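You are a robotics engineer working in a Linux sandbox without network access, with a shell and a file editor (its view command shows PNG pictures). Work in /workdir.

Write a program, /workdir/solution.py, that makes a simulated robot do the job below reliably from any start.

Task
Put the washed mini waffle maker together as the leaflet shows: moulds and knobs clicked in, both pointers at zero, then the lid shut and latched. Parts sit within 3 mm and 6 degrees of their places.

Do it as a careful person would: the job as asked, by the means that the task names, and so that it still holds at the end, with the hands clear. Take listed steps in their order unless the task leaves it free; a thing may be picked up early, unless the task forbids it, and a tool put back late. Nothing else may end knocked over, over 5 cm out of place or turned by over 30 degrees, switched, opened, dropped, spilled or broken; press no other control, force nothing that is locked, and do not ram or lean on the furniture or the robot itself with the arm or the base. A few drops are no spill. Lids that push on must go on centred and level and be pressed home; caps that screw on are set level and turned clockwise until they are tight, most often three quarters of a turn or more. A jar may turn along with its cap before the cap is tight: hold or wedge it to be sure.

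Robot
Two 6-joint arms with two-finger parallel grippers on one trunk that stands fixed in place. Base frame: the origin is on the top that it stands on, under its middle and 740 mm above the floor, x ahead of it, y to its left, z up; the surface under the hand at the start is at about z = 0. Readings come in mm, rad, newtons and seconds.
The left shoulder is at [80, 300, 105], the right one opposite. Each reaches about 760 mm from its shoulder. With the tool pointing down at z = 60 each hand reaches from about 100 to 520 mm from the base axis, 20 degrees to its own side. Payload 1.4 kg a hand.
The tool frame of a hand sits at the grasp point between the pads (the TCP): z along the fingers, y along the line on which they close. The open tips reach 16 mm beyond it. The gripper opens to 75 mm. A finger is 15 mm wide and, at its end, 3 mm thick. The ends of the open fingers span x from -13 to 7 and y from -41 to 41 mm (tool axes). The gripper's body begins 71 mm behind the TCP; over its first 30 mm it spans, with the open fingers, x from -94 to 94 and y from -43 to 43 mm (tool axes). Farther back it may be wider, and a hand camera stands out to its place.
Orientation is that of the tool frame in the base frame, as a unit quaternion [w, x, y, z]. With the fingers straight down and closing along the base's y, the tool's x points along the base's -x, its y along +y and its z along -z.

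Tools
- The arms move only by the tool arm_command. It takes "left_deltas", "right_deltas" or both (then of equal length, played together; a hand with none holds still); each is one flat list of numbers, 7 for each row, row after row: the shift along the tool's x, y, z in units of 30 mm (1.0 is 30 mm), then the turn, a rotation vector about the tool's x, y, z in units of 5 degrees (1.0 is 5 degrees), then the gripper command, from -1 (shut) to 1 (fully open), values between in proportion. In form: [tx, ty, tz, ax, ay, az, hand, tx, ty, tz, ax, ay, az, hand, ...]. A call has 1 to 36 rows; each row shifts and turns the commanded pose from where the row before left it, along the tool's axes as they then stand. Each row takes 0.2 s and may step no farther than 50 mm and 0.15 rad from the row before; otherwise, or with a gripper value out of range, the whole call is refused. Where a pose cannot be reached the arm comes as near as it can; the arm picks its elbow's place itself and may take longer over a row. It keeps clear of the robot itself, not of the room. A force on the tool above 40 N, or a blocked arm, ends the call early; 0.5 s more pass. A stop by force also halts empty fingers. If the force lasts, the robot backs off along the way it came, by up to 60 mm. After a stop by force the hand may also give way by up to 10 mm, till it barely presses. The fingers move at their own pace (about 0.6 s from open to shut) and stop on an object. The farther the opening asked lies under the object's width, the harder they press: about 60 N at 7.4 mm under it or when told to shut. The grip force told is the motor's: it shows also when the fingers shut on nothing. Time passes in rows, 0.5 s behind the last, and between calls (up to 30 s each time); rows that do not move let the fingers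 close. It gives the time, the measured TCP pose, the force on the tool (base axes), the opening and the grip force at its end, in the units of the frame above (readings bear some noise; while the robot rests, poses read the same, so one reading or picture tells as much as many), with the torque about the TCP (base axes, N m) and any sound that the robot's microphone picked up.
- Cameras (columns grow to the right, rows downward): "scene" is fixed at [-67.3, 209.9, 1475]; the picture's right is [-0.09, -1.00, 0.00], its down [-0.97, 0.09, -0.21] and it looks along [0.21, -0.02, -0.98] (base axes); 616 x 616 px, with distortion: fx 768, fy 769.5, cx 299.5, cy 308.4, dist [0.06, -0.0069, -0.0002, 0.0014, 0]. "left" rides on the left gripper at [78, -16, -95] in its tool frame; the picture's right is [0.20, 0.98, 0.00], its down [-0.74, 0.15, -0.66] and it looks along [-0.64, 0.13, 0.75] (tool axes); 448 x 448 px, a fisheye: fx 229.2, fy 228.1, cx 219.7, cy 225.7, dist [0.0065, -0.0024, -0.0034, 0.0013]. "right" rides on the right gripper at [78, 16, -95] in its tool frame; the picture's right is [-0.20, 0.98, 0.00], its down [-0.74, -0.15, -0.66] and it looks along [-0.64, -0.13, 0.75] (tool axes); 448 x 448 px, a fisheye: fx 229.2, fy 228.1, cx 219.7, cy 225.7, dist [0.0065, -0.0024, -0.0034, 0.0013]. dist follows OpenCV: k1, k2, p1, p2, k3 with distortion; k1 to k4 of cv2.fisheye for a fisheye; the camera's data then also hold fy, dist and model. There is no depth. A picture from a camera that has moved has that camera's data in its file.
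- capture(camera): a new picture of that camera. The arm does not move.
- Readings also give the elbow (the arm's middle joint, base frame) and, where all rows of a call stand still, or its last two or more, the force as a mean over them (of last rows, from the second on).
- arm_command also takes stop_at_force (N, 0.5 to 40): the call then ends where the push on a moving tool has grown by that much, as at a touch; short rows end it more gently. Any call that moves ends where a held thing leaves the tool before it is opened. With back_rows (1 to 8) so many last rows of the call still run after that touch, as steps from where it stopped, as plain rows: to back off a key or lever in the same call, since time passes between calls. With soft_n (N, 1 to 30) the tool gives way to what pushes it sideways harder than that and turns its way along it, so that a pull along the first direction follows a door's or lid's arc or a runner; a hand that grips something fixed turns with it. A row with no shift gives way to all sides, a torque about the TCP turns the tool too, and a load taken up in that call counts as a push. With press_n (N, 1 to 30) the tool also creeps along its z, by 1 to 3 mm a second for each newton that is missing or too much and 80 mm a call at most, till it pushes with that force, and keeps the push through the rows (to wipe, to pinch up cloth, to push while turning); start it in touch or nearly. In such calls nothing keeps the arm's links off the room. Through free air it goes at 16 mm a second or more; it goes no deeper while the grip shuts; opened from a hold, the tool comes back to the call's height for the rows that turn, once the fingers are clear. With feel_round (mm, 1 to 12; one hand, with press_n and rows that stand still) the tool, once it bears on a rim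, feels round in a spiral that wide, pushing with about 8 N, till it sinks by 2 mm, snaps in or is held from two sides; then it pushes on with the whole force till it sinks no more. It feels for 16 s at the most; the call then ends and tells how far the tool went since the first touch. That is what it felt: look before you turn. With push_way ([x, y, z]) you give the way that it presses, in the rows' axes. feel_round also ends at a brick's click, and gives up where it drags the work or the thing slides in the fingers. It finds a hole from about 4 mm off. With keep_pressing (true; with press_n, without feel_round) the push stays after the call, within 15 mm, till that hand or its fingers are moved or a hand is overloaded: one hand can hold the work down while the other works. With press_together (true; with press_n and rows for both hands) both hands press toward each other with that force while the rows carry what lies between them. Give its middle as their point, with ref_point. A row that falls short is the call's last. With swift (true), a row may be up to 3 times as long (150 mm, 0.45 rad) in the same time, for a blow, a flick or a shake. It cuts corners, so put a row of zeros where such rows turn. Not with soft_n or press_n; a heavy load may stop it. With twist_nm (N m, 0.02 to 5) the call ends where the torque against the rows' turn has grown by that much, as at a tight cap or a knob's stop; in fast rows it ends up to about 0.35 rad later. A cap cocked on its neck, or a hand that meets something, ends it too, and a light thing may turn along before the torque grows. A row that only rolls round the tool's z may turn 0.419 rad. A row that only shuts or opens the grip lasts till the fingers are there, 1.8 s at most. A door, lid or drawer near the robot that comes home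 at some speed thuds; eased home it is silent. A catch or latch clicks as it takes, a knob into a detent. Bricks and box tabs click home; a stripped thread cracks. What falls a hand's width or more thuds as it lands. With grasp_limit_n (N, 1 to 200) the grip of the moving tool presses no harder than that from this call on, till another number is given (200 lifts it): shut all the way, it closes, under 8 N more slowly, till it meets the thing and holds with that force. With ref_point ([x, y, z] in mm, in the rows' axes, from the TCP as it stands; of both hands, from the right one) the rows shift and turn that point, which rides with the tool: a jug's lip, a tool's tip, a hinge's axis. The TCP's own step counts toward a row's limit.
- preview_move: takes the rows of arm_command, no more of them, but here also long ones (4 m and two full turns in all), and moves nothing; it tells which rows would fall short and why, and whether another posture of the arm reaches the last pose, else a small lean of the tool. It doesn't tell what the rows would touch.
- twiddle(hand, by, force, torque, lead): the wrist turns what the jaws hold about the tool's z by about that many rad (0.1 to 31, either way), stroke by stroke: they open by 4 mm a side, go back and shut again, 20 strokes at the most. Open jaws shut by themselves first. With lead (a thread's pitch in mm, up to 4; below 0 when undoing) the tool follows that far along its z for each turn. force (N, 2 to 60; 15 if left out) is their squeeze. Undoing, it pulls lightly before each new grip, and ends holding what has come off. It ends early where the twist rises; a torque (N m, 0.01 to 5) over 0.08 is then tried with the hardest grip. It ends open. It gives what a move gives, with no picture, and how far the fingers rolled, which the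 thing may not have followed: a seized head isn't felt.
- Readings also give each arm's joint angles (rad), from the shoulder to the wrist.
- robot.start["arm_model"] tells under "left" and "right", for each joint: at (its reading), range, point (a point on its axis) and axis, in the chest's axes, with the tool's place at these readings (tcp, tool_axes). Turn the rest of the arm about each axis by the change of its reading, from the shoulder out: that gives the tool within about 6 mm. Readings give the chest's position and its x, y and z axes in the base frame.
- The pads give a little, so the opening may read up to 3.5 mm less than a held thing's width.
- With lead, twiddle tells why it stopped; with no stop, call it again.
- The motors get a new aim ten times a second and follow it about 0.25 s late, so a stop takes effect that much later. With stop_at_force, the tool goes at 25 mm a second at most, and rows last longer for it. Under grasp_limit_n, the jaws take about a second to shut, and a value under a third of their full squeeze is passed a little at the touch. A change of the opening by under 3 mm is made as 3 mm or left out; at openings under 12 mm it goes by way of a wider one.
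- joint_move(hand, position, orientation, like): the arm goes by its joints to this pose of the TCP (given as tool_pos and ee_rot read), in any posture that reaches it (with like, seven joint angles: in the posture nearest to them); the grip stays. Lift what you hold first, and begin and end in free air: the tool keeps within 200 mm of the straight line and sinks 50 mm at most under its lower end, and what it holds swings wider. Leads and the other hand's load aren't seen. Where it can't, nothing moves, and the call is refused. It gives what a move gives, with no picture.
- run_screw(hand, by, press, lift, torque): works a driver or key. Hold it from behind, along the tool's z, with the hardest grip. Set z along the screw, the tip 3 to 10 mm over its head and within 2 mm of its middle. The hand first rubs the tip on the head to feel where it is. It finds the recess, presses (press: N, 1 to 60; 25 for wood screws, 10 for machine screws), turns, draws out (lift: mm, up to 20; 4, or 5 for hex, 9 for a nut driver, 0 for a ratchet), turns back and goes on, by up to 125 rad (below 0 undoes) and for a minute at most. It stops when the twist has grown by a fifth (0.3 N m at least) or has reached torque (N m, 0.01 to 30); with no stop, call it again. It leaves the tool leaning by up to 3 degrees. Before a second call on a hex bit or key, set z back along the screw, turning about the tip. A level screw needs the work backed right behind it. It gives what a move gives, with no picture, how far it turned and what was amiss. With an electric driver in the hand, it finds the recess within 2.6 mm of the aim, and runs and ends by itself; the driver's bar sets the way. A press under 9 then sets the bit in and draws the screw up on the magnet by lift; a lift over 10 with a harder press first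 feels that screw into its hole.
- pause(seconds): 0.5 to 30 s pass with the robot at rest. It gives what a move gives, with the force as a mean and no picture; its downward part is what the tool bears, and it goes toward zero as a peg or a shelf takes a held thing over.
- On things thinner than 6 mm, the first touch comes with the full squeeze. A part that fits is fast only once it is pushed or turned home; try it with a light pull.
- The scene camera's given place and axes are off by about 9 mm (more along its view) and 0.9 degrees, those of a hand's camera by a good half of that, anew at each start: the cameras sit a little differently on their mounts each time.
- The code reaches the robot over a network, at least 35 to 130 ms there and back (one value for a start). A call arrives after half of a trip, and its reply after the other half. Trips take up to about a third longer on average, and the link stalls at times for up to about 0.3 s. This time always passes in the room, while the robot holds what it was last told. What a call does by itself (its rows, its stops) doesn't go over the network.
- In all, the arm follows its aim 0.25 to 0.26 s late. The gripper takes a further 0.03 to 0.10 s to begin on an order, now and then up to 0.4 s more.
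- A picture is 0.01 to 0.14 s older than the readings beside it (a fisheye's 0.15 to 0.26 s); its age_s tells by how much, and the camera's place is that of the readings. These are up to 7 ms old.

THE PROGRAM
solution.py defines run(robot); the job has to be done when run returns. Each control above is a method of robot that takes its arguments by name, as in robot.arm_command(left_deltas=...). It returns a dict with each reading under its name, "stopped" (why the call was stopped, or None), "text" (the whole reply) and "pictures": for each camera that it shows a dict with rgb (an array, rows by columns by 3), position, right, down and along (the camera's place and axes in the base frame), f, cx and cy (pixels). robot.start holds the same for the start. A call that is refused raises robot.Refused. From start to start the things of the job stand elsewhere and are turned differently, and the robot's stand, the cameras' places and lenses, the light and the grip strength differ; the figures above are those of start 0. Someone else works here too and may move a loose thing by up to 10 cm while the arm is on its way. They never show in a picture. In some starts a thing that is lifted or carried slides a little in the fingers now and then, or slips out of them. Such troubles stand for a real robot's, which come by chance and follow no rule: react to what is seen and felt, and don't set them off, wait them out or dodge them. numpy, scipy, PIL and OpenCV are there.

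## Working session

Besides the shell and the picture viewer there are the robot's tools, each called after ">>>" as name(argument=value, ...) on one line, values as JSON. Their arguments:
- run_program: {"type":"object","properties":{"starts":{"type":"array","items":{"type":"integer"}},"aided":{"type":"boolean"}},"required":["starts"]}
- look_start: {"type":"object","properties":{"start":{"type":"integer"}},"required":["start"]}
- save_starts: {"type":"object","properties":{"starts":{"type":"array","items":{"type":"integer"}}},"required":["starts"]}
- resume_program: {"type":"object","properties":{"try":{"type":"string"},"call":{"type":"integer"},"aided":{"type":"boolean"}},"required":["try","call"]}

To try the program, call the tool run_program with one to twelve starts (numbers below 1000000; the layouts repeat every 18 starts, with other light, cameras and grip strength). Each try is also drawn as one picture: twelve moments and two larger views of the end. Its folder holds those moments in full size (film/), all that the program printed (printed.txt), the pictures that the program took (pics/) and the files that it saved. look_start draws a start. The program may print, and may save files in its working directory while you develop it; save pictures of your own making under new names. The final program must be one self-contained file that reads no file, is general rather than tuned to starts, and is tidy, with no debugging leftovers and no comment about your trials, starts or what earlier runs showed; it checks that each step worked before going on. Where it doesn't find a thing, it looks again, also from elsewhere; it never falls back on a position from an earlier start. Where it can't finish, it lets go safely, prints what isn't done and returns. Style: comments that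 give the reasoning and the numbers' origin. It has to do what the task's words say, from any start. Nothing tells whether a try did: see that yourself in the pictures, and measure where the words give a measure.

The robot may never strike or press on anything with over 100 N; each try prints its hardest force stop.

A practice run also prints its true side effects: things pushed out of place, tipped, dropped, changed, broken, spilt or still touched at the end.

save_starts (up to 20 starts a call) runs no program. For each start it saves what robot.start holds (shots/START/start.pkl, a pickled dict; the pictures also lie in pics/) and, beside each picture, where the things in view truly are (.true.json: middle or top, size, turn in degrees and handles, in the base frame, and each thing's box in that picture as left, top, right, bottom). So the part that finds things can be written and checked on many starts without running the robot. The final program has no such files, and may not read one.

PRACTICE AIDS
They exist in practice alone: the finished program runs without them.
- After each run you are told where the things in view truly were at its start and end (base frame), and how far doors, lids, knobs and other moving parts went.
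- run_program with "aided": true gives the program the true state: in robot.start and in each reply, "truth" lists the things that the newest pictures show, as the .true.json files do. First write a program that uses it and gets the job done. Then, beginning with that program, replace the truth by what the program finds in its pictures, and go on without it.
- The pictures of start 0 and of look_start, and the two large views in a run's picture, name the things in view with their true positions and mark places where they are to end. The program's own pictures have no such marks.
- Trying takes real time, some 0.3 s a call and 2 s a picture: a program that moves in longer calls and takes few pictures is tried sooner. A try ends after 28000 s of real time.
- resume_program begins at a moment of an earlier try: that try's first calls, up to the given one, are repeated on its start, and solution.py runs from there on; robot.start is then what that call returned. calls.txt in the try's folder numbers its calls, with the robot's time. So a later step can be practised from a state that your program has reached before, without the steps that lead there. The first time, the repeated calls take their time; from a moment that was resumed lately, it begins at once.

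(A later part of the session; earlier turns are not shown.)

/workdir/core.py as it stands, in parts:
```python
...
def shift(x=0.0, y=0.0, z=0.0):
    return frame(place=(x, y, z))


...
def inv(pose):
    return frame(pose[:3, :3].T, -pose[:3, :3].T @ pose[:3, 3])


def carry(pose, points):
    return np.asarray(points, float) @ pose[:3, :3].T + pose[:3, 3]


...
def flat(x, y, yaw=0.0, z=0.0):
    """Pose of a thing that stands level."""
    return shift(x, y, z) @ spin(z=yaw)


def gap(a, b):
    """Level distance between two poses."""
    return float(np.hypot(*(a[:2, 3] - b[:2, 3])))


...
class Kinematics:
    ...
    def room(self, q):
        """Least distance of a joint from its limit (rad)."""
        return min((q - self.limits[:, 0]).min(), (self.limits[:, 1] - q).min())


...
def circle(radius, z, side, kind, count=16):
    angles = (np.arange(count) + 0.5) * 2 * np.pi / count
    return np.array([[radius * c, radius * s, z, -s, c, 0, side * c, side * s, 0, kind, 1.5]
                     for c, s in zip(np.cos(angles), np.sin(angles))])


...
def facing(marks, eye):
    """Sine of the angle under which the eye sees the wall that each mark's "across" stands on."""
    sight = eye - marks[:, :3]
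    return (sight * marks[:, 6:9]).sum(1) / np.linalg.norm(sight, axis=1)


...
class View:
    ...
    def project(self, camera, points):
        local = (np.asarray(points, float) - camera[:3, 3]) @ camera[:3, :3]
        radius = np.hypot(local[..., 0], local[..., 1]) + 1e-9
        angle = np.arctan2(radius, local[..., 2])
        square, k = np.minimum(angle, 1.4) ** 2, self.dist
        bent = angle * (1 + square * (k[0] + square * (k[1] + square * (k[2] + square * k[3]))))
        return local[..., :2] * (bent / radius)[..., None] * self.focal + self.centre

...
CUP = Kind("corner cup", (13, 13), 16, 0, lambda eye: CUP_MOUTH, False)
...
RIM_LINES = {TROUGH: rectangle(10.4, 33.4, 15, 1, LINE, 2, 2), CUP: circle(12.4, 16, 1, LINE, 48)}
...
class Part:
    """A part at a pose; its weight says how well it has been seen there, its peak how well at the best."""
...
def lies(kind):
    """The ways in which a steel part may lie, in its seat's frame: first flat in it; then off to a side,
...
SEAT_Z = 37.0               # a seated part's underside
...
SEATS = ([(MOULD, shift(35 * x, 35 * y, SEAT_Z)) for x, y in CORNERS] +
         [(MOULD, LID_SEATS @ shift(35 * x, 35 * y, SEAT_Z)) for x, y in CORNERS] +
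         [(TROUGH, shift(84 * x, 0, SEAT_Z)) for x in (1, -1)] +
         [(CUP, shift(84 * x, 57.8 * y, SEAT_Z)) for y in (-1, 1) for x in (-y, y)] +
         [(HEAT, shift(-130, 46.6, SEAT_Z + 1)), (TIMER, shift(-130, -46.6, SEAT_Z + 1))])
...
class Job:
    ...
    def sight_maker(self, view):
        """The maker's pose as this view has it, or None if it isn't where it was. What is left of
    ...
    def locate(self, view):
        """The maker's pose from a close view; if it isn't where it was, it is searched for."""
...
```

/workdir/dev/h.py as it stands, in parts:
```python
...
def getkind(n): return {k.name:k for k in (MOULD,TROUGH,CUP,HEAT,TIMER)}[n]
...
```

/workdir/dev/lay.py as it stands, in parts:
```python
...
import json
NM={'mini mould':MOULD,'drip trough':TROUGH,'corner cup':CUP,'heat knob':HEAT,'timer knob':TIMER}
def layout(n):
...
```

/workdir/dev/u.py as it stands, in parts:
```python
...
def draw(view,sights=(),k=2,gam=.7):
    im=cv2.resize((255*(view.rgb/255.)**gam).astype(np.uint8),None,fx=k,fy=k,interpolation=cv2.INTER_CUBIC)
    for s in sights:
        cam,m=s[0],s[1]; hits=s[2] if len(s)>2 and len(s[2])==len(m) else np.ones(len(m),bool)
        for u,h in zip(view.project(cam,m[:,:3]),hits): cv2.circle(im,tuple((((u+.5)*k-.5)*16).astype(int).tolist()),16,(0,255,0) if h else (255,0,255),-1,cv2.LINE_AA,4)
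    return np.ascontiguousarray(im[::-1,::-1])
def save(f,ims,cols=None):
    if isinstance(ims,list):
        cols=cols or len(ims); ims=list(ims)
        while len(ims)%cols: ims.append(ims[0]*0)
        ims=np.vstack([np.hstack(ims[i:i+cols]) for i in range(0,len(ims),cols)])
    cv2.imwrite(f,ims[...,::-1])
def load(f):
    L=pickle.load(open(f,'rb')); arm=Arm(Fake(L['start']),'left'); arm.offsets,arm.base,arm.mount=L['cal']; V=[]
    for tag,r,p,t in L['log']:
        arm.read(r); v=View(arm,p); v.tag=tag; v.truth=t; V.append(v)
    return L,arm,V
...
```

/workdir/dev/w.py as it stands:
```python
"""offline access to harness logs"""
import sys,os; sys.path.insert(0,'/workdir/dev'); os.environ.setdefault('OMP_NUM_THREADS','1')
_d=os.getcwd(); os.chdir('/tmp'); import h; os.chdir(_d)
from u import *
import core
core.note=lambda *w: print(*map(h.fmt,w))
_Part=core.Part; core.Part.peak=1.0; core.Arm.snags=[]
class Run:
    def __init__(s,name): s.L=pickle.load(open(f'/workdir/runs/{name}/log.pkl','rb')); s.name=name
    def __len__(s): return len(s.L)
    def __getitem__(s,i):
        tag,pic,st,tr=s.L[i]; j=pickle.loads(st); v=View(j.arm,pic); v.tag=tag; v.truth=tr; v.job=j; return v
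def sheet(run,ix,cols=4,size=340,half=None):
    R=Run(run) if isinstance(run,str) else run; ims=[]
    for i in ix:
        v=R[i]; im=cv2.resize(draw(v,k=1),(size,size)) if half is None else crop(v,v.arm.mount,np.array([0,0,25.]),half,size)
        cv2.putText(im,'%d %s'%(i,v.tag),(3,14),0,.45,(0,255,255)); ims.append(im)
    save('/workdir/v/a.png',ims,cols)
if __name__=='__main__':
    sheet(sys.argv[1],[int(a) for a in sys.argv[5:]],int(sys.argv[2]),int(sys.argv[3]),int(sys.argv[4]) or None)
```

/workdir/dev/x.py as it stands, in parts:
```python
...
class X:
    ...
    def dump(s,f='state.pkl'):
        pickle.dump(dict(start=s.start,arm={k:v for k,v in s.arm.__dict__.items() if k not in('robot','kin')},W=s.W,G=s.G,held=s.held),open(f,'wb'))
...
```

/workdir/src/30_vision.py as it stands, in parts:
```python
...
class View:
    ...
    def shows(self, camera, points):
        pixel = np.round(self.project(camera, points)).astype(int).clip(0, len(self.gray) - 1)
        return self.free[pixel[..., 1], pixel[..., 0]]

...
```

View /workdir/v/a.png

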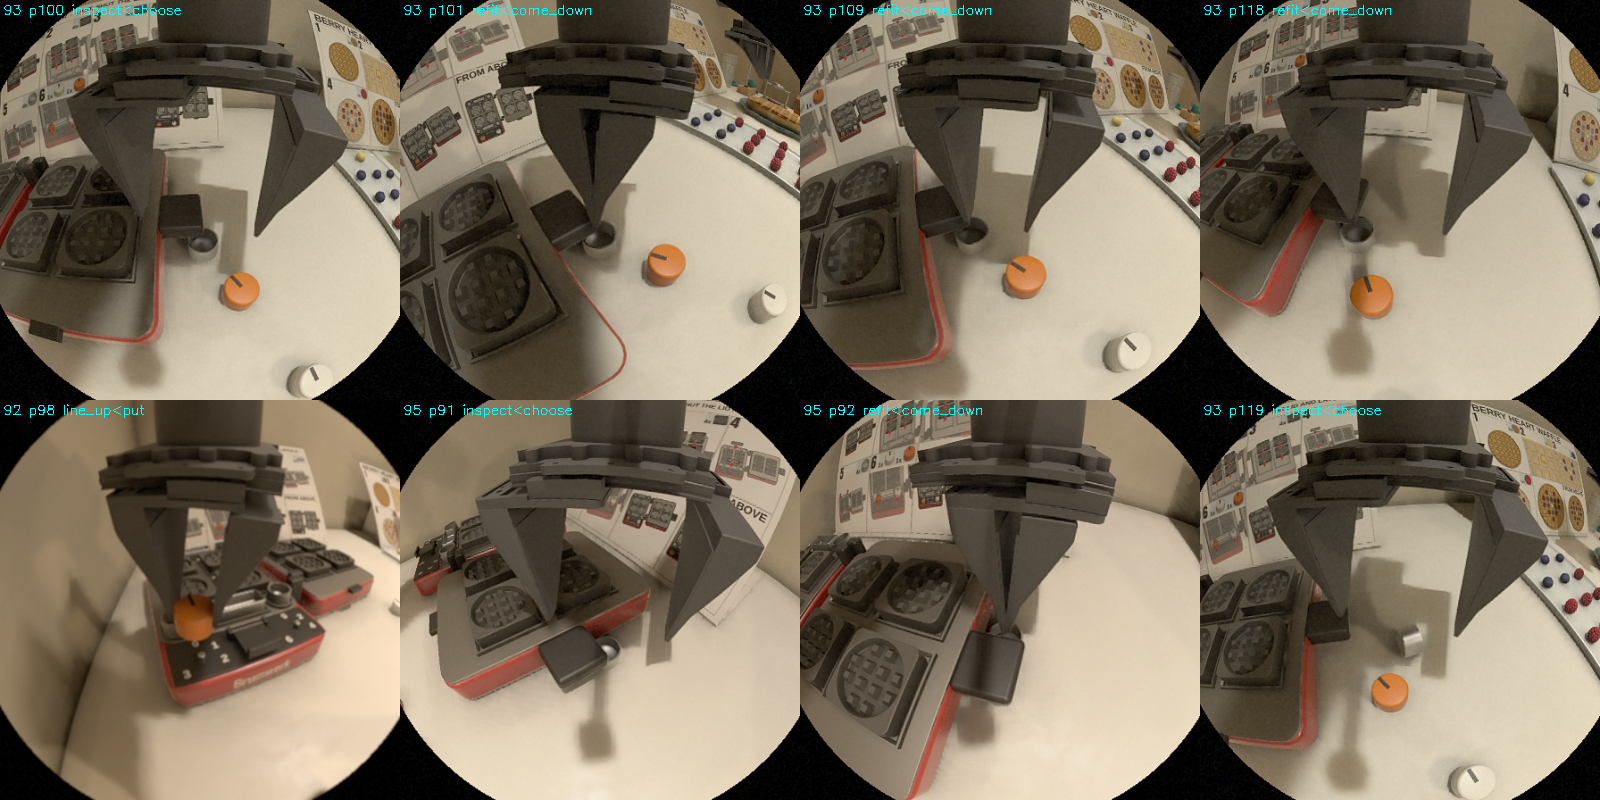

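```bash
cd /workdir && grep -E "TROUBLE" -B7 -A7 runs/041_start102/notes.txt | cut -c1-150 | head -30; echo; grep -E "TRUE|TROUBLE|from|LOST|set down|pinch" runs/041_start101/notes.txt | cut -c1-130 | sed -n '10,75p'; echo;  grep -E "TROUBLE" -B5 runs/041_start94/notes.txt | cut -c1-150 | head -14
```

```text
65 p20   down [-0.6 -0.2  2.1  0.2  0.6  0.2]
66 p20   press 12 [-2.7 -0.2  1.   0.1  2.4  0.1] 0
67 p20   press 20 [-2.5 -0.3  0.4  0.1  4.3 -0.1] 0
68 p20   press 25 [-3.4 -0.4 -0.6  0.4  5.7 -0. ] 0
69 p20   press 30 [-4.3 -0.5 -1.5  0.5  7.7 -0.1] 0
70 p20     eased [-6.  -8.9 10.2]
77 p21   held 0.83 84 2 [-0.4  0.5 -1.   0.  -7.8 -0.2]
77 p21 TROUBLE the mould has shifted in the fingers
79 p21 set down at [312.8 127.6]
83 p21   set [-1.   0.4  6.6]
91 p22 mould [35. 35.] from [309.6 132.1] cost 14.67 pitch 20.00
93 p23   refit 0.85 110 [-0.1 -1.   0.8 -0.   0.  -0. ]
96 p23   gripped 52.80 [-0.   0.1  0.6  0.4 -0.1 -0.1]
98 p24   held 0.78 85 2 [-0.4  0.7  0.5  0.3 -0.9 -0.1]
98 p24   maker 0.91 93 [ 1.2  2.   0.3 -0.  -0.4  0. ] [0.2 0.1 0.2]
--
219 p45     eased [-5.9  1.7  5.6]
224 p45 STATE mould t 469.60
226 p46 mould [ -34.5 -148.3] from [127.8 161.1] cost 26.39 pitch 20.00
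229 p47   refit 0.94 113 [-0.1 -0.1 -0.1  0.  -0.   0. ]
232 p47   gripped 53.10 [-0.9 -0.8  0.7  0.4  0.3  0.1]
233 p47   STOP stopped in row 22 (left hand): the held thing left the tool; the commanded pose is now the measured one
233 p47   TEXT arm_command stopped in row 22 (left hand): the held thing left the tool; the commanded pose is now the measured one
233 p47 TROUBLE the left arm was stopped: stopped in row 22 (left hand): the held thing left the tool; the commanded pose is now the measured one
236 p47 LOST at [274.9 253.4  82.3] [-169.1 -218.2   82.3]
242 p50 drag [-124.1   64.7    0. ]
242 p50 hold mould [605.5  15.6] 0 [ 11.3 -34.8  34.9]
245 p51   refit 0.63 84 [-1.2  1.6  2.  -0.2 -0.2 -0.1]
247 p51   left 140.00 15.50 [-10.9   6.3  -0.2]
248 p51   left 104.07 15.34 [ 9.4 -3.6  4. ]

218 p44 TROUBLE the fingers met something over the mould
221 p44   TEXT arm_command left hand out of reach, approached as far as the arm can: row 2 (row 2: the arm can't take that pose fr
323 p72 mould [ -34.5 -218.3] from [510.1 103.5] cost 2.37 pitch 10.00
354 p77 drip trough [84.  0.] from [269.2 221.6] cost 6.22 pitch 15.00
376 p81   TRUE lie [0. 0. 0.] [496.0, 482.0, 44.0] tilt 0 yaw -93.00 [-92.0]
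378 p82 drip trough [-84.   0.] from [209.3 417.7] cost 5.15 pitch 5.00
398 p86   TRUE lie [0. 0. 0.] [328.0, 488.0, 44.0] tilt 0 yaw -92.00 [-92.0]
400 p87 corner cup [ 84.  -57.8] from [454.7 166.6] cost 19.55 pitch 10.00
419 p93   TRUE lie [-2.8  1.6  2. ] [493.0, 423.0, 46.0] tilt 10 yaw -39.00 [-92.0]
425 p94 pinch 23.60 [-1.8 -1.  -5.8 -0.5 -0.4  0.2]
438 p96   TRUE lie [0. 0. 0.] [494.0, 424.0, 44.0] tilt 0 yaw -40.00 [-92.0]
440 p97 corner cup [-84.  -57.8] from [146. 420.] cost 23.88 pitch 5.00
460 p101   TRUE lie [0. 0. 0.] [326.0, 431.0, 44.0] tilt 0 yaw -131.00 [-92.0]
475 p104 corner cup [-84.   57.8] from [333.4 207.9] cost 20.28 pitch 5.00
492 p108   TRUE lie [0. 0. 0.] [331.0, 546.0, 44.0] tilt 0 yaw -53.00 [-92.0]
494 p109 corner cup [84.  57.8] from [183.2 300.8] cost 68.25 pitch 20.00
529 p115   TRUE lie [-1.6  2.8  2. ] [498.0, 539.0, 44.0] tilt 0 yaw 125.00 [-92.0]
534 p116 pinch 24.90 [ 2.  -0.7 -1.  -0.3  0.4  0.1]
552 p118   TRUE lie [ 2.  -3.5  4. ] [498.0, 539.0, 44.0] tilt 0 yaw 125.00 [-92.0]
560 p119 pinch 25.10 [-0.3 -0.5  0.4 -0.2 -0.4 -0. ]
579 p122   TRUE lie None [499.0, 539.0, 44.0] tilt 0 yaw 125.00 [-92.0]
585 p123 pinch 24.90 [ 1.6 -0.7 -0.4 -0.3  0.3  0. ]
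585 p123 TROUBLE the corner cup does not sit right
597 p123 set down at [251.4  71.9]
608 p124 corner cup [84.  57.8] from [252.6  70. ] cost 14.69 pitch 20.00
633 p130   TRUE lie [-4.  0.  4.] [499.0, 539.0, 44.0] tilt 0 yaw 111.00 [-92.0]
639 p131 pinch 23.40 [ 0.1 -0.  -5.4 -0.2 -0.2 -0.1]
654 p131   STOP stopped (left hand): the force on the tool passed its limit at 40 N (the readings are from after the stop); the co
659 p134   TRUE lie [ 1.1 -1.9  2. ] [504.0, 530.0, 44.0] tilt 0 yaw 105.00 [-95.0]
666 p135 pinch 23.40 [ 1.   1.  -5.2 -0.2 -0.3 -0.2]
690 p137   TRUE lie [0. 0. 0.] [503.0, 529.0, 44.0] tilt 0 yaw 110.00 [-95.0]
692 p138 heat knob [-130.    46.6] from [223.9 183.9] cost 5.01 pitch 5.00
716 p142   TRUE reading -0.7 [289.0, 537.0, 46.0] tilt 0 yaw -95.00 [-95.0]
718 p143 timer knob [-130.   -46.6] from [282.7 141.7] cost 2.82 pitch 5.00
743 p147   TRUE reading -0.3 none
745 p148   TRUE lie [0. 0. 0.] [499.0, 471.0, 44.0] tilt 0 yaw -95.00 [-95.0]
749 p150   TRUE lie [0. 0. 0.] [331.0, 486.0, 44.0] tilt 0 yaw -95.00 [-95.0]
755 p153   TRUE lie [0. 0. 0.] [493.0, 413.0, 44.0] tilt 0 yaw -43.00 [-95.0]
757 p154   TRUE lie [0. 0. 0.] [326.0, 429.0, 44.0] tilt 0 yaw -133.00 [-95.0]
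761 p156   TRUE lie [0. 0. 0.] [336.0, 544.0, 44.0] tilt 0 yaw -55.00 [-95.0]
765 p158   TRUE lie [-4.  0.  4.] [503.0, 529.0, 44.0] tilt 0 yaw 110.00 [-95.0]
772 p159 pinch 23.60 [ 2.2  0.5  0.6 -0.4  0.2  0.2]
795 p161   TRUE lie [ 2.8 -1.6  2. ] [505.0, 527.0, 44.0] tilt 0 yaw 107.00 [-96.0]
803 p162 pinch 23.60 [ 2.9 -0.6 -0.8 -0.7  0.6  0.1]
821 p165   TRUE lie [-4.  0.  4.] [504.0, 526.0, 44.0] tilt 0 yaw 108.00 [-96.0]
829 p166 pinch 23.60 [-0.7 -0.2 -0.3 -0.3 -0.2 -0.3]
848 p169   TRUE lie [ 1.1 -1.9  2. ] [505.0, 527.0, 44.0] tilt 0 yaw 107.00 [-96.0]
857 p170 pinch 23.60 [ 2.9  0.1 -0.4 -1.   0.4 -0. ]
873 p173   TRUE lie [-4.  0.  4.] [504.0, 526.0, 44.0] tilt 0 yaw 108.00 [-96.0]
880 p174 pinch 23.60 [ 2.4 -0.2 -0.2 -0.   0.2 -0. ]
899 p177   TRUE lie [ 0.6 -1.   2. ] [505.0, 527.0, 44.0] tilt 0 yaw 107.00 [-96.0]
907 p178 pinch 23.60 [ 1.7 -0.6  0.4 -0.3  0.5 -0. ]
907 p178 TROUBLE the corner cup does not sit right
917 p178 set down at [327.7 169.5]
928 p179 corner cup [84.  57.8] from [329.  169.2] cost 11.75 pitch 15.00
955 p184   TRUE lie [0. 0. 0.] [505.0, 527.0, 44.0] tilt 0 yaw 109.00 [-96.0]
964 p185 pinch 42.00 [-0.3 -0.3 -0.1 -0.3 -0.2  0.1]
983 p188 pinch 42.20 [ 0.5 -0.3  0.2 -0.  -0.2 -0.3]
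1030 p190 pinch 29.80 [-0.6  0.5 -0.2 -0.2  0.4  0.1]

684 p143   flap 2.21 a 36.54 r 1.20 y -0.72 [ -0.4   1.7 -11. ] 30.00
685 p143   flap 2.64 a 44.02 r 1.58 y -0.84 [ -3.4  -0.1 -11.5] 29.80
686 p143   flap 4.29 a 47.18 r 1.70 y -0.92 [ -4.   -0.7 -11. ] 29.80
687 p143   flap 3.88 a 47.95 r 1.70 y -0.90 [ -6.    0.  -10.3] 29.80
695 p144   knobs 0.44 35 3 [ 3.6 79.7 -0.2  0.1 -0.  33.8]
695 p144 TROUBLE the knobs of the shut maker are not where they were
700 p145   knobs 0.88 64 5 [-1.3  0.1  0.1  0.  -0.   0.1]
700 p145   maker 0.12 70 [ 0.1  0.3 -0.2  0.3 -0.1 -0. ] [0.4 0.7 0.7]
703 p146   knobs 0.39 32 2 [ 13.9 -41.   -0.1   0.   -0.  -70.6]
703 p146 TROUBLE the knobs of the shut maker are not where they were
708 p147   knobs 0.88 64 5 [ 0.1  0.  -0.2 -0.  -0.   0. ]
708 p147   maker 0.13 77 [-0.3 -0.2 -1.2  0.   0.3 -0.2] [0.4 0.7 0.6]
711 p148   knobs 0.44 35 4 [ 5.8 79.3 -0.1  0.   0.  33.8]
711 p148 TROUBLE the knobs of the shut maker are not where they were
```

```bash
cd /workdir/dev && python - <<'E'
from w import *
ims=[]
R=Run('041_start101')
last=None
for i in range(108,len(R)):
    v=R[i]; T=v.truth; T=T['things'] if isinstance(T,dict) else T
    t=[(t['centre'],t['tilt']) for t in T if t['name']=='drip trough' and t['centre'][0]>450]
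    if t and t!=last: print(i,v.tag,t); last=t
for s,ix in ((101,(113,115,158,160)),(94,(144,145)),(102,(48,49))):
    R=Run('041_start%d'%s)
    for i in ix:
        v=R[i]; im=cv2.resize(draw(v,k=1),(400,400)); cv2.putText(im,'%d p%d %s'%(s,i,v.tag),(3,14),0,.45,(0,255,255)); ims.append(im)
T=v.truth; T=T['things'] if isinstance(T,dict) else T
print([(t['centre'],t['tilt']) for t in T if t['name']=='mini mould' and t['centre'][2]<30])
save('/workdir/v/a.png',ims,4)
E
sed -n '/^494 p109/,/^552 p118/p' ../runs/041_start101/notes.txt | cut -c1-130 | grep -v creep | head -40
```

```text
108 close_views<lie_of [([496.0, 482.0, 44.0], 0)]
113 close_views<lie_of [([496.0, 481.0, 44.0], 0)]
133 close_views<lie_of [([499.0, 471.0, 44.0], 0)]
160 close_views<lie_of [([498.0, 468.0, 44.0], 0)]
171 close_views<lie_of [([499.0, 468.0, 44.0], 0)]
172 close_views<lie_of [([552.0, 400.0, 33.0], 121)]
[([329.0, 231.0, 25.0], 129), ([602.0, 18.0, 7.0], 0)]
494 p109 corner cup [84.  57.8] from [183.2 300.8] cost 68.25 pitch 20.00
496 p110   refit 0.79 19 [-0.1  1.1  0.8  0.  -0.  -0. ]
501 p110   gripped 23.60 [-3.5 -0.8  1.4  0.4 -0.8  0.1]
505 p111   held 0.54 7 28 [ 0.1  0.3 -2.5  0.  -0.4  0.1]
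505 p111   maker 0.77 494 [-0.5 -2.6 -1.3 -0.1 -0.4  0.1] [0.2 0.1 0.2]
508 p112   held 0.50 7 4 [-0.1  0.5 -1.6  0.1  0.1  0.1]
508 p112   maker 0.76 485 [ 0.6  0.1 -1.3 -0.2 -0.4 -0.1] [0.1 0.1 0.2]
514 p112   down [-0.7 -1.2  1.3 -0.2  0.5  0.3]
525 p113   maker 0.74 479 [-1.   1.  -1.5 -0.1 -0.7  0.2] [0.1 0.1 0.2]
525 p113   lie 0.92 0.86 0.83 [-2.8  1.6  2. ]
527 p114   maker 0.77 432 [ 0.6  1.8 -0.2  0.2 -0.2  0.2] [0.1 0.1 0.1]
527 p114   lie 1.00 0.29 0.35 [ 2.  -3.5  4. ]
529 p115   maker 0.68 484 [-1.4 -1.2 -0.3 -0.  -0.3 -0.4] [0.2 0.1 0.1]
529 p115   lie 1.00 0.37 0.43 [ 3.5 -6.1  4. ]
529 p115   TRUE lie [-1.6  2.8  2. ] [498.0, 539.0, 44.0] tilt 0 yaw 125.00 [-92.0]
531 p116   maker 0.78 224 [0.9 0.9 0.2 0.2 0.  0.4] [0.1 0.2 0.2]
534 p116 pinch 24.90 [ 2.  -0.7 -1.  -0.3  0.4  0.1]
550 p117   maker 0.77 419 [ 0.8  0.  -0.4  0.2 -0.2 -0.1] [0.1 0.1 0.1]
550 p117   lie 1.00 0.36 0.42 [ 2.  -3.5  4. ]
552 p118   maker 0.69 493 [-2.3 -1.4 -0.5 -0.1 -0.2 -0.2] [0.1 0.1 0.1]
```

View /workdir/v/a.png

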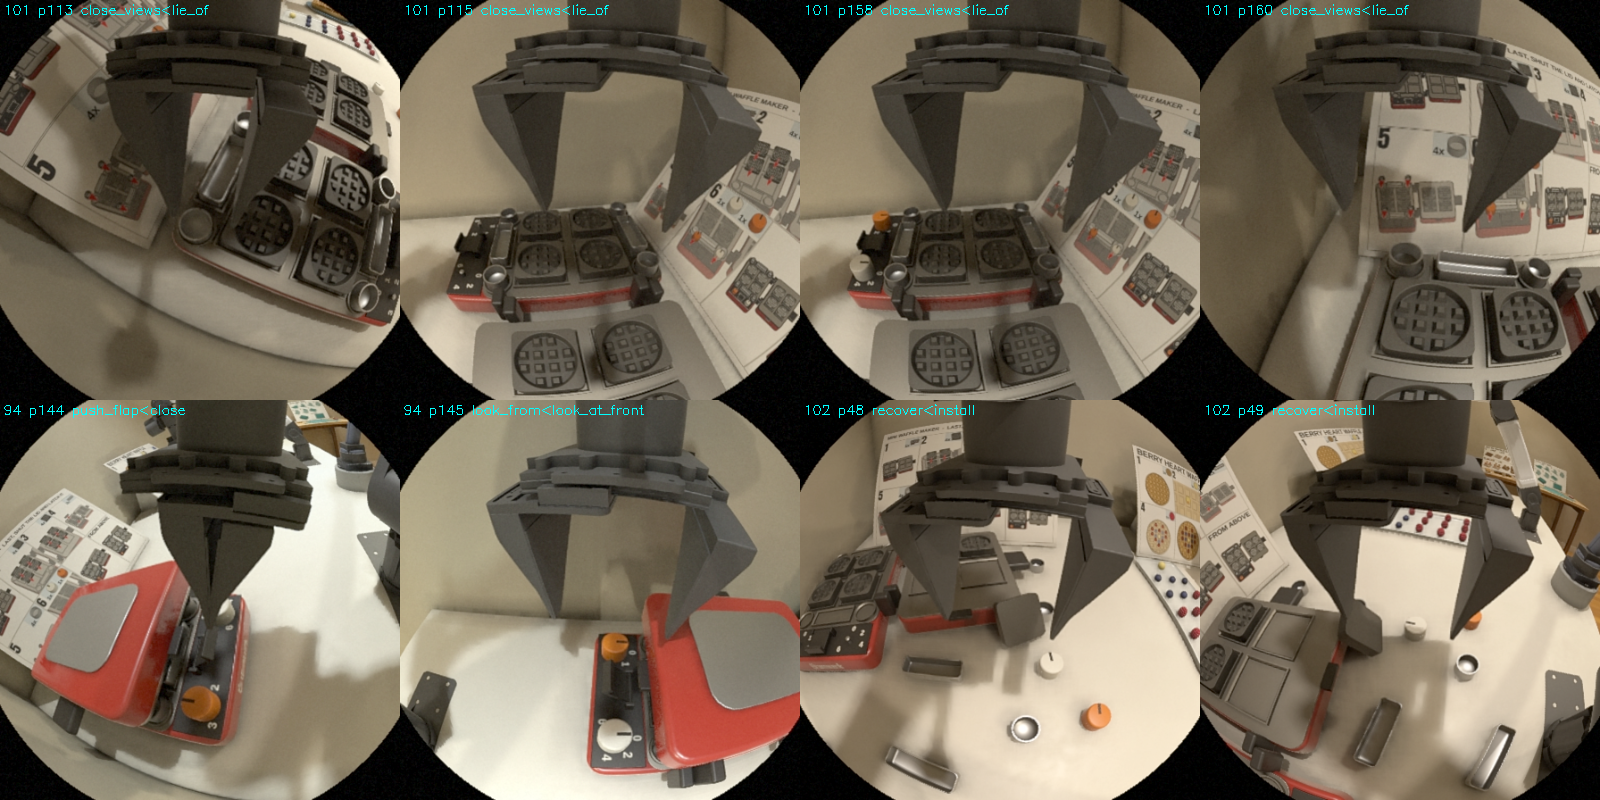

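```bash
cd /workdir/dev && cat > t91.py <<'E'
import glob,re
rows=[]
for f in sorted(glob.glob('/workdir/runs/039*/notes.txt')+glob.glob('/workdir/runs/041*/notes.txt')):
    down=None;kind=None;lies=[]
    for l in open(f):
        m=re.search(r'p\d+ (corner cup|drip trough|mould|heat knob|timer knob) \[(.*?)\] from',l)
        if m: kind=m.group(1); seat=m.group(2)
        if '  down [' in l: down=[float(x) for x in l.split('[')[1].split(']')[0].split()]; lies=[]
        if '  lie ' in l: lies.append(l.split('lie')[1].split('[')[0].split()[1:])
        if 'TRUE lie' in l and down and 'tilt' in l:
            t=int(re.search(r'tilt (\d+)',l).group(1)); z=float(re.search(r', ([\d.]+)\] tilt',l).group(1))
            rows.append((kind[:6],down[2],t,z,f.split('/')[3][-8:],seat,down[:2],lies)); down=None
for k in ('corner','drip t'):
    print(k,'flat',sorted(r[1] for r in rows if r[0]==k and r[2]==0 and r[3]<45))
    for r in sorted(rows):
        if r[0]==k and (r[2]>0 or r[3]>=45): print(r)
E
python t91.py; python - <<'E'
from w import *
R=Run('041_start101'); ims=[]
for i in (113,114,115,117,160,163):
    v=R[i]; j=v.job; part=Part(CUP,shift(84,57.8,SEAT_Z)); core.note=lambda *a:0
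    seat=j.locate(v)@part.pose
    ring=carry(seat,RIM_LINES[CUP][:,:3]); px=v.project(v.camera,ring); c=px.mean(0).round().astype(int); h=28;K=5
    im=cv2.resize(np.clip(v.rgb[c[1]-h:c[1]+h,c[0]-h:c[0]+h].astype(float)*1.6,0,255).astype(np.uint8),None,fx=K,fy=K,interpolation=cv2.INTER_CUBIC)
    for p in px[::3]: cv2.circle(im,tuple((((p-c+h)+.5)*K).round().astype(int).tolist()),1,(0,255,0),-1)
    ims.append(np.ascontiguousarray(im[::-1,::-1]))
save('/workdir/v/a.png',ims,6)
E
```

```text
corner flat [-0.2, 0.4, 0.5, 0.5, 0.6, 0.7, 0.8, 0.8, 0.8, 0.8, 0.9, 1.0, 1.0, 1.2, 1.2, 1.3, 1.4, 1.4, 1.7, 1.8, 1.8, 1.8, 1.9, 1.9, 1.9, 1.9, 2.0, 2.0, 2.2, 2.3, 2.6, 2.6, 2.9, 3.0, 3.1, 3.1, 3.3, 3.5, 3.5, 3.5, 3.5, 3.9, 3.9, 4.4, 4.4, 4.9, 5.1]
('corner', 0.4, 18, 47.0, '_start74', '-84.  -57.8', [-1.1, -0.6], [['0.18', '0.36'], ['-0.00', '0.47'], ['0.25', '0.56'], ['0.91', '0.57']])
('corner', 1.5, 11, 46.0, '_start72', ' 84.  -57.8', [-1.1, 1.5], [['0.36', '0.62'], ['0.43', '0.77'], ['0.13', '0.49'], ['0.52', '0.56'], ['0.82', '0.60']])
('corner', 1.7, 11, 46.0, '_start94', '-84.   57.8', [-0.3, -0.0], [['0.48', '0.62'], ['0.55', '0.82'], ['0.36', '0.68'], ['0.91', '0.74']])
('corner', 2.3, 11, 46.0, '_start94', '84.  57.8', [-0.6, -0.2], [['0.31', '0.72'], ['0.02', '0.60'], ['0.59', '0.51'], ['0.44', '0.56']])
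('corner', 2.4, 10, 46.0, 'start101', ' 84.  -57.8', [-0.6, 1.0], [['0.33', '0.73'], ['0.29', '0.56'], ['0.01', '0.32'], ['0.42', '0.53'], ['0.77', '0.54']])
('corner', 2.4, 11, 46.0, '_start81', '84.  57.8', [-0.4, 1.2], [['0.24', '0.65'], ['0.16', '0.52'], ['0.10', '0.30'], ['0.75', '0.67'], ['0.43', '0.50'], ['0.38', '0.41']])
('corner', 4.7, 12, 46.0, '_start95', '-84.   57.8', [-2.3, -0.2], [['0.36', '0.67'], ['0.71', '0.97'], ['0.11', '0.67']])
('corner', 7.2, 11, 46.0, '_start83', '-84.   57.8', [0.1, -0.7], [['0.37', '0.68'], ['0.37', '0.79'], ['0.44', '0.85'], ['0.72', '0.54']])
drip t flat [0.5, 0.6, 0.8, 0.9, 1.1, 1.1, 1.3, 1.3, 1.4, 1.4, 1.7, 1.7, 1.7, 1.8, 1.9, 1.9, 2.2, 2.2, 2.5, 2.5, 2.5, 2.6, 2.6, 2.7, 3.0, 3.0, 3.2, 3.5, 6.6]
('drip t', 1.7, 11, 46.0, '_start95', '-84.   0.', [-0.2, -0.2], [['0.39', '0.77'], ['0.47', '0.90'], ['0.33', '0.82'], ['0.73', '0.54']])
```

View /workdir/v/a.png

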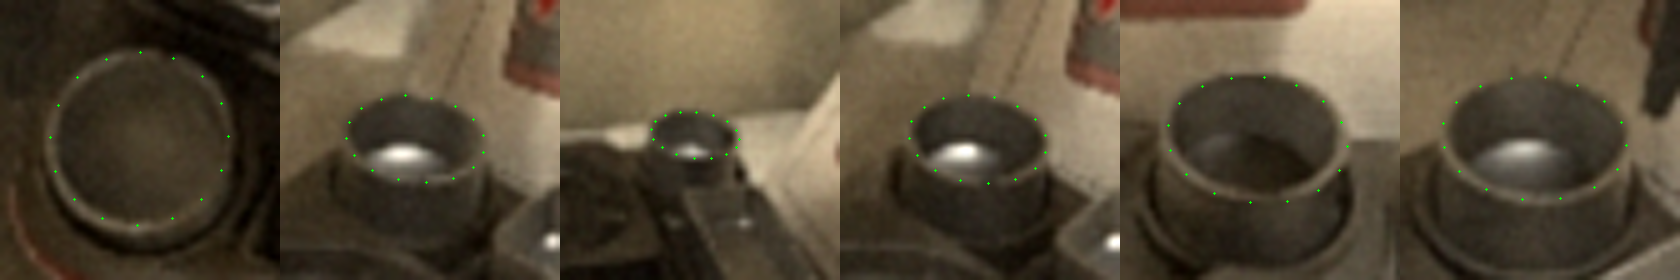

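```bash
cd /workdir/dev && sed -n '1,/^class Fit/p' ../src/30_vision.py | head -130; cat > t92.py <<'E'
from w import *
import glob
core.note=lambda *a:0
out=[]
for d in sorted(glob.glob('/workdir/runs/039*')+glob.glob('/workdir/runs/041*')):
    R=Run(os.path.basename(d))
    for i in range(len(R)):
        if not R.L[i][0].startswith('close_views'): continue
        v=R[i]; j=v.job; T=v.truth; T=T['things'] if isinstance(T,dict) else T
        m=[t for t in T if t['name']=='mini waffle maker']
        if not m: continue
        maker=j.sight_maker(v)
        if maker is None: continue
        M=flat(*m[0]['centre'][:2],m[0]['yaw']+90)@shift(24.5,10.5)
        for t in T:
            if t['name'] in('corner cup','drip trough') and t['centre'][2]>40:
                k=h.getkind(t['name']); p=carry(inv(M),t['centre'])
                seat=min((s for kk,s in SEATS if kk is k),key=lambda s:np.hypot(*(s[:2,3]-p[:2])))
                if np.hypot(*(seat[:2,3]-p[:2]))>12: print('far',d,i,t['centre'],p); continue
                cam=inv(maker@seat)@v.camera; dist=np.linalg.norm(cam[:3,3]-[0,0,15])
                cur=all(gap(seat,s.pose)>5 for s in j.room.seated)
                if dist<260 and v.shows(cam,RIM_LINES[k][:,:3]).mean()>0.6:
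                    out.append(dict(run=R.name,i=i,kind=k.name,cam=cam,tilt=t['tilt'],z=t['centre'][2],dist=dist,cur=cur,seat=seat[:2,3]))
pickle.dump(out,open('/tmp/lies.pkl','wb')); print(len(out),sum(o['tilt']>3 for o in out),sum(o['cur'] for o in out))
E
time python t92.py | tail -5
```

```text
# --------------------------------------------------------------------------- pictures and edges
# There is no depth, but every thing's shape is known. A thing is found by laying short pieces of
# its edges ("marks") over a picture and moving them until they lie on the picture's edges.
# A mark is a row: point (3), direction along the edge (3), direction across it (3), kind, half length.

LINE, BRIGHTER, DARKER, EITHER = 0, 1, -1, 2    # a dark line, or a step toward the "across" side


def edge(start, end, across, kind, spacing=9.0):
    start, end = np.array(start, float), np.array(end, float)
    length = np.linalg.norm(end - start)
    count = max(1, round(length / spacing))
    return np.array([np.r_[start + (end - start) * (i + 0.5) / count, (end - start) / length, across,
                           kind, length / count / 2] for i in range(count)])


def rectangle(half_x, half_y, z, side, kind, corner=2.0, spacing=9.0):
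    """The four straight sides; "across" points outward (side 1) or inward (side -1)."""
    x, y = half_x - corner, half_y - corner
    return np.vstack([edge((s * half_x, -y, z), (s * half_x, y, z), (s * side, 0, 0), kind, spacing)
                      for s in (1, -1)] +
                     [edge((-x, s * half_y, z), (x, s * half_y, z), (0, s * side, 0), kind, spacing)
                      for s in (1, -1)])


def circle(radius, z, side, kind, count=16):
    angles = (np.arange(count) + 0.5) * 2 * np.pi / count
    return np.array([[radius * c, radius * s, z, -s, c, 0, side * c, side * s, 0, kind, 1.5]
                     for c, s in zip(np.cos(angles), np.sin(angles))])


def moved(pose, marks):
    turn = pose[:3, :3].T
    return np.hstack([carry(pose, marks[:, :3]), marks[:, 3:6] @ turn, marks[:, 6:9] @ turn, marks[:, 9:]])


def facing(marks, eye):
    """Sine of the angle under which the eye sees the wall that each mark's "across" stands on."""
    sight = eye - marks[:, :3]
    return (sight * marks[:, 6:9]).sum(1) / np.linalg.norm(sight, axis=1)


# Outline of the left hand's fingers as its camera sees it, in the tool's axes with the fingers
# shut: side, ends of the edge, outward direction, least opening at which it shows.
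FINGER_EDGES = [
    (1, (6.2, 22.56, -65.8), (6.09, 22.67, -52.96), (0, 1, 0), 0),
    (1, (6.37, 21.28, -48.15), (6.97, 5.02, -10.86), (0, 1, 0), 0),
    (1, (7.24, 4.42, -4.47), (7.22, 1.43, 12.13), (0, 1, 0), 0),
    (1, (-50.11, 2.84, -34.51), (-7.18, -0.33, 10.75), (0, -1, 0), 8),
    (1, (6.98, -23.46, -65.38), (6.59, -33.85, -65.48), (0, 0, 1), 55),
    (-1, (4.7, -26.02, -57.76), (4.93, -8.0, -15.08), (0, -1, 0), 0),
    (-1, (4.68, -6.44, -8.86), (4.5, -3.12, 10.0), (0, -1, 0), 0),
    (-1, (-51.64, -1.65, -36.15), (-9.7, 0.91, 10.59), (0, 1, 0), 44),
    (-1, (1.12, -24.05, -63.19), (-25.18, -23.73, -63.36), (0, -1, -0.3), 44)]
FINGER_HULL = np.array([[7, 0, 16], [7, 3, 16], [-3, 0, 16], [-3, 3, 16], [7, 27, -60], [-55, 27, -60],
                        [-55, 0, -40], [7, 0, -70], [7, 27, -72]], float)


class View:
    """A picture of a hand's fisheye camera, with the readings that belong to it."""

    def __init__(self, arm, picture):
        self.arm, self.q, self.width = arm, arm.q.copy(), arm.width
        self.rgb = np.ascontiguousarray(picture["rgb"])
        self.gray = self.rgb.astype(np.float32).mean(2)
        self.focal = np.array([picture["f"], picture["fy"]])
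        self.centre = np.array([picture["cx"], picture["cy"]])
        self.dist = picture["dist"]
        self._free = None

    @property
    def camera(self):
        return self.arm.model(self.q) @ self.arm.mount

    def project(self, camera, points):
        local = (np.asarray(points, float) - camera[:3, 3]) @ camera[:3, :3]
        radius = np.hypot(local[..., 0], local[..., 1]) + 1e-9
        angle = np.arctan2(radius, local[..., 2])
        square, k = np.minimum(angle, 1.4) ** 2, self.dist
        bent = angle * (1 + square * (k[0] + square * (k[1] + square * (k[2] + square * k[3]))))
        return local[..., :2] * (bent / radius)[..., None] * self.focal + self.centre

    @property
    def free(self):
        """Pixels inside the lens's circle that show neither the fingers nor the gripper's body."""
        if self._free is None:
            mask = np.ones(self.gray.shape, np.uint8)
            cv2.circle(mask, tuple(np.round(self.centre).astype(int).tolist()), 252, 0, -1)
            body = [[x, y, z] for x in (-94, 8) for y in (-43, 0, 43) for z in (-68, -150)]
            fingers = [(FINGER_HULL + [0, self.width / 2, 0]) * [1, side, 1] for side in (1, -1)]
            for solid in fingers + [body]:
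                outline = cv2.convexHull(self.project(self.arm.mount, solid).astype(np.int32))
                cv2.fillConvexPoly(mask, outline, 1)
            mask[[0, -1]] = mask[:, [0, -1]] = 1
            self._free = cv2.dilate(mask, np.ones((7, 7), np.uint8)) == 0
        return self._free

    def shows(self, camera, points):
        pixel = np.round(self.project(camera, points)).astype(int).clip(0, len(self.gray) - 1)
        return self.free[pixel[..., 1], pixel[..., 0]]

    def sample(self, image, pixels, how=cv2.INTER_CUBIC):
        grid = pixels.reshape(len(pixels), -1, 2).astype(np.float32)
        values = cv2.remap(image, grid, None, how, borderMode=cv2.BORDER_REPLICATE)
        return values.reshape(pixels.shape[:-1] + image.shape[2:])

    def find_edges(self, camera, marks, reach):
        """For each mark, the best edge of its kind within reach (pixels) across it: its place,
        the direction across in the picture, and its contrast relative to the brightness there."""
        blur, fine = max(0.8, reach / 5), 0.5
        along = marks[:, None, 3:6] * marks[:, 10, None, None] * np.linspace(-0.8, 0.8, 5)[:, None]
        pixels = self.project(camera, marks[:, None, :3] + along)
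        across = (pixels[:, 4] - pixels[:, 0])[:, ::-1] * [-1, 1]
        across /= np.linalg.norm(across, axis=1, keepdims=True) + 1e-9
        side = self.project(camera, marks[:, :3] + marks[:, 6:9] / 2) - pixels[:, 2]
        across *= np.where((side * across).sum(1, keepdims=True) < 0, -1, 1)
        steps = np.arange(-reach - 3, reach + 3.01, fine)
        profile = self.sample(self.gray, pixels[:, :, None] + across[:, None, None] * steps[:, None]).mean(1)
        slope = gaussian_filter1d(profile, blur / fine, order=1) * blur / fine
        bend = gaussian_filter1d(profile, blur / fine, order=2) * (blur / fine) ** 2
        kind = marks[:, 9:10]
        signal = np.where(kind == LINE, bend, np.where(kind == EITHER, np.abs(slope), slope * kind))
        contrast = (signal - (kind == LINE) * np.abs(slope) / 2) / (gaussian_filter1d(profile, 6) + 10)
        peak = (signal >= np.roll(signal, 1, 1)) & (signal > np.roll(signal, -1, 1)) & (np.abs(steps) <= reach)
        merit = np.where(peak, contrast * np.exp(-0.5 * (steps / reach) ** 2), 0)
        row, best = np.arange(len(marks)), merit.argmax(1).clip(1, len(steps) - 2)
        before, top, after = (signal[row, best + i] for i in (-1, 0, 1))
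        offset = steps[best] + fine * np.clip((before - after) / np.minimum(2 * (before + after) - 4 * top, -1e-9), -1, 1)
        return pixels[:, 2] + across * offset[:, None], across, np.where(merit[row, best] > 0, contrast[row, best], 0)
613 24 208
real	0m19.007s
user	0m17.287s
sys	0m1.095s
```

```bash
cd /workdir/dev && python - <<'E'
from w import *
import collections
R=Run('038_start54'); print(collections.Counter(l[0] for l in R.L))
E
sed -i "s#glob.glob('/workdir/runs/039\*')#glob.glob('/workdir/runs/038*')+glob.glob('/workdir/runs/039*')#; s#if not R.L\[i\]\[0\].startswith('close_views'): continue#if not R.L[i][0].startswith(('close_views','check','pinch')): continue#" t92.py; python t92.py | tail -3
```

```text
Counter({'tr<put': 21, 'line_up<put': 16, 'inspect<choose': 10, 'refit<come_down': 10, 'look_from<survey': 9, 'install<inst': 8, 'look_from<maker_views': 5, 'pinch<make_room': 4, 'look_from<find_maker': 2, 'make_room<install': 2, 'make_room<close': 2, 'look_from<look_into_gap': 1, 'pinch<swing_lid': 1, 'look_from<look_at_front': 1, 'pinch<lift_flap': 1, 'push_flap<close': 1})
698 32 238
```

```bash
cd /workdir/dev && grep -n "def tr" -A6 x1.py | cut -c1-200; grep -n "tr(j" x1.py | cut -c1-160; sed -i "s#startswith(('close_views','check','pinch'))#startswith(('close_views','install<','pinch'))#" t92.py; python t92.py | tail -3
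cat > t93.py <<'E'
from w import *
D=pickle.load(open('/tmp/lies.pkl','rb')); RUNS={}
def view(o):
    if o['run'] not in RUNS: RUNS.clear(); RUNS[o['run']]=Run(o['run'])
    return RUNS[o['run']][o['i']]
S=np.arange(-4,4.01,0.5); J=list(itertools.product(np.linspace(-1,1,5),repeat=2))
def profiles(o):
    v=view(o); kind=h.getkind(o['kind']); poses=lies(kind); cam=o['cam']
    ring=RIM_LINES[kind]; seen=v.shows(cam,ring[:,:3])
    here,ahead=(v.project(cam,ring[seen,:3]+s*ring[seen,3:6]) for s in (0,.1))
    across=(ahead-here)[:,::-1]*[-1,1]; across/=np.linalg.norm(across,axis=1,keepdims=True)
    outw=v.project(cam,ring[seen,:3]+.1*ring[seen,6:9])-here; across*=np.sign((outw*across).sum(1))[:,None]
    px=v.project(cam,np.array([carry(p,ring[seen,:3]) for p in poses]))
    return dict(light=np.log(v.gray+10).astype(np.float32),px=px,across=across,share=seen.mean(),near=facing(ring[seen],cam[:3,3]))
out=[]
for o in D:
    if o['cur'] or o['tilt']>3 or o['dist']<200:
        p=profiles(o); lo=np.floor(p['px'].reshape(-1,2).min(0)).astype(int)-12; lo=np.maximum(lo,0); hi=np.ceil(p['px'].reshape(-1,2).max(0)).astype(int)+12
        p['light']=p['light'][lo[1]:hi[1],lo[0]:hi[0]].copy(); p['px']=p['px']-lo; out.append({**o,**p})
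pickle.dump(out,open('/tmp/lies2.pkl','wb')); print(len(out),sum(o['tilt']>3 for o in out))
E
python t93.py
```

```text
3:def tr(j,kind,goal,tag):
4-    v=j.arm.look(); T=j.arm.robot.truth or []
5-    T=T['things'] if isinstance(T,dict) else T
6-    c=(j.room.maker@goal)[:2,3]; P=[t for t in T if t['name']==kind.name and t['centre'][2]>30]
7-    if not P: return note('  TRUE',tag,'none')
8-    t=min(P,key=lambda t:np.hypot(*(np.array(t['centre'][:2])-c))); note('  TRUE',tag,t['centre'],t['tilt'],t['foot_top_z'])
9-def put(j,plan):
3:def tr(j,kind,goal,tag):
16:    note('  down V%d'%var,off(),arm.width); tr(j,kind,plan.goal,'down')
18:        arm.press(12); note('  press',off()); tr(j,kind,plan.goal,'press'); arm.press(3)
19:    arm.grip(plan.width+8); j.held=None; tr(j,kind,plan.goal,'open')
20:    arm.rise(25); tr(j,kind,plan.goal,'up')
756 45 260
605 45
```

```bash
cd /workdir/dev && cat > t94.py <<'E'
from w import *
D=pickle.load(open('/tmp/lies2.pkl','rb'))
J=np.array(list(itertools.product(np.linspace(-1,1,5),repeat=2)))
def samp(o,s):
    g=(o['px'][None]+J[:,None,None]+s*o['across']).astype(np.float32); sh=g.shape
    return cv2.remap(o['light'],g.reshape(-1,sh[2],2),None,cv2.INTER_LINEAR,borderMode=cv2.BORDER_REPLICATE).reshape(sh[:3])
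for o in D: o['P']={s:samp(o,s).astype(np.float16) for s in (-3,-2,-1.5,-1,-.5,0,.5,1,1.5,2,3)}
t=lambda x,k=.1:np.tanh(x/k)
def old(P): return (t(P[0]-P[-1.5])+t(P[0]-P[1.5]))/2
def line(P): return t(np.minimum(P[0]-P[-1.5],P[0]-P[1.5]))
def step(P,a=1):
    c=P[a]-P[-a]; l=P[-a]-P[-3]; r=P[3]-P[a]
    return t(np.abs(c)-np.maximum(np.abs(l),np.abs(r)),.15)
F={'old':old,'line':line,'line+':lambda P:np.maximum(line(P),0),
 'max1':lambda P:np.maximum(np.maximum(line(P),step(P)),0),
 'max.7':lambda P:np.maximum(np.maximum(line(P),.7*step(P)),0),
 'max.5':lambda P:np.maximum(np.maximum(line(P),.5*step(P)),0),
 'bend':lambda P:t(P[0]-(P[-1.5]+P[1.5])/2),
 'oldmax':lambda P:np.maximum(line(P),step(P)),
}
def ev(name,f,show=False):
    d=[];fl=[]
    for o in D:
        P={k:v.astype(np.float32) for k,v in o['P'].items()}
        sc=f(P).mean(2).max(0); o['sc']=sc; d.append(sc[0]-sc[1:].max()); fl.append(sc[0])
    d=np.array(d); fl=np.array(fl); tl=np.array([o['tilt']>3 or o['z']>45 for o in D])
    s=''
    for k in ('corner cup','drip trough'):
        m=np.array([o['kind']==k for o in D]); a,b=d[m&~tl],d[m&tl]
        auc=(a[:,None]>b[None]).mean(); s+=' | %s n%d/%d auc %.3f flat<0 %d flat pct %s tilted max %s'%(k[:4],len(a),len(b),auc,(a<0).sum(),np.percentile(a,[1,5,20,50]).round(2),np.sort(b)[-3:].round(2))
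    print('%-7s'%name,s); return d,fl,tl
if __name__=='__main__':
    np.set_printoptions(precision=2)
    for n,f in F.items(): ev(n,f)
E
time python t94.py
```

```text
old      | corn n319/41 auc 0.989 flat<0 110 flat pct [-0.16 -0.12 -0.05  0.07] tilted max [-0.14 -0.13  0.01] | drip n241/4 auc 1.000 flat<0 11 flat pct [-0.06  0.    0.1   0.23] tilted max [-0.44 -0.38 -0.2 ]
line     | corn n319/41 auc 0.933 flat<0 133 flat pct [-0.43 -0.31 -0.22  0.08] tilted max [-0.14 -0.11  0.01] | drip n241/4 auc 0.998 flat<0 38 flat pct [-0.25 -0.18  0.04  0.25] tilted max [-0.68 -0.65 -0.3 ]
line+    | corn n319/41 auc 0.993 flat<0 87 flat pct [-0.13 -0.07 -0.02  0.09] tilted max [-0.12 -0.09 -0.02] | drip n241/4 auc 1.000 flat<0 11 flat pct [-0.05  0.    0.06  0.17] tilted max [-0.34 -0.34 -0.13]
max1     | corn n319/41 auc 0.997 flat<0 92 flat pct [-0.14 -0.07 -0.02  0.04] tilted max [-0.13 -0.09 -0.08] | drip n241/4 auc 0.994 flat<0 71 flat pct [-0.15 -0.09 -0.03  0.04] tilted max [-0.29 -0.21 -0.21]
max.7    | corn n319/41 auc 0.999 flat<0 21 flat pct [-0.11 -0.    0.03  0.09] tilted max [-0.14 -0.12 -0.1 ] | drip n241/4 auc 1.000 flat<0 20 flat pct [-0.1  -0.02  0.05  0.12] tilted max [-0.34 -0.32 -0.28]
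max.5    | corn n319/41 auc 0.999 flat<0 16 flat pct [-0.07  0.    0.05  0.1 ] tilted max [-0.12 -0.11 -0.07] | drip n241/4 auc 1.000 flat<0 9 flat pct [-0.04  0.01  0.07  0.15] tilted max [-0.36 -0.32 -0.21]
bend     | corn n319/41 auc 0.989 flat<0 63 flat pct [-0.26 -0.08  0.    0.02] tilted max [-0.12 -0.02 -0.  ] | drip n241/4 auc 1.000 flat<0 4 flat pct [-0.    0.01  0.09  0.18] tilted max [-0.48 -0.47 -0.37]
oldmax   | corn n319/41 auc 0.997 flat<0 84 flat pct [-0.19 -0.07 -0.02  0.05] tilted max [-0.14 -0.11 -0.11] | drip n241/4 auc 0.997 flat<0 58 flat pct [-0.18 -0.11 -0.01  0.06] tilted max [-0.36 -0.31 -0.27]
real	0m18.477s
user	0m15.682s
sys	0m2.573s
```

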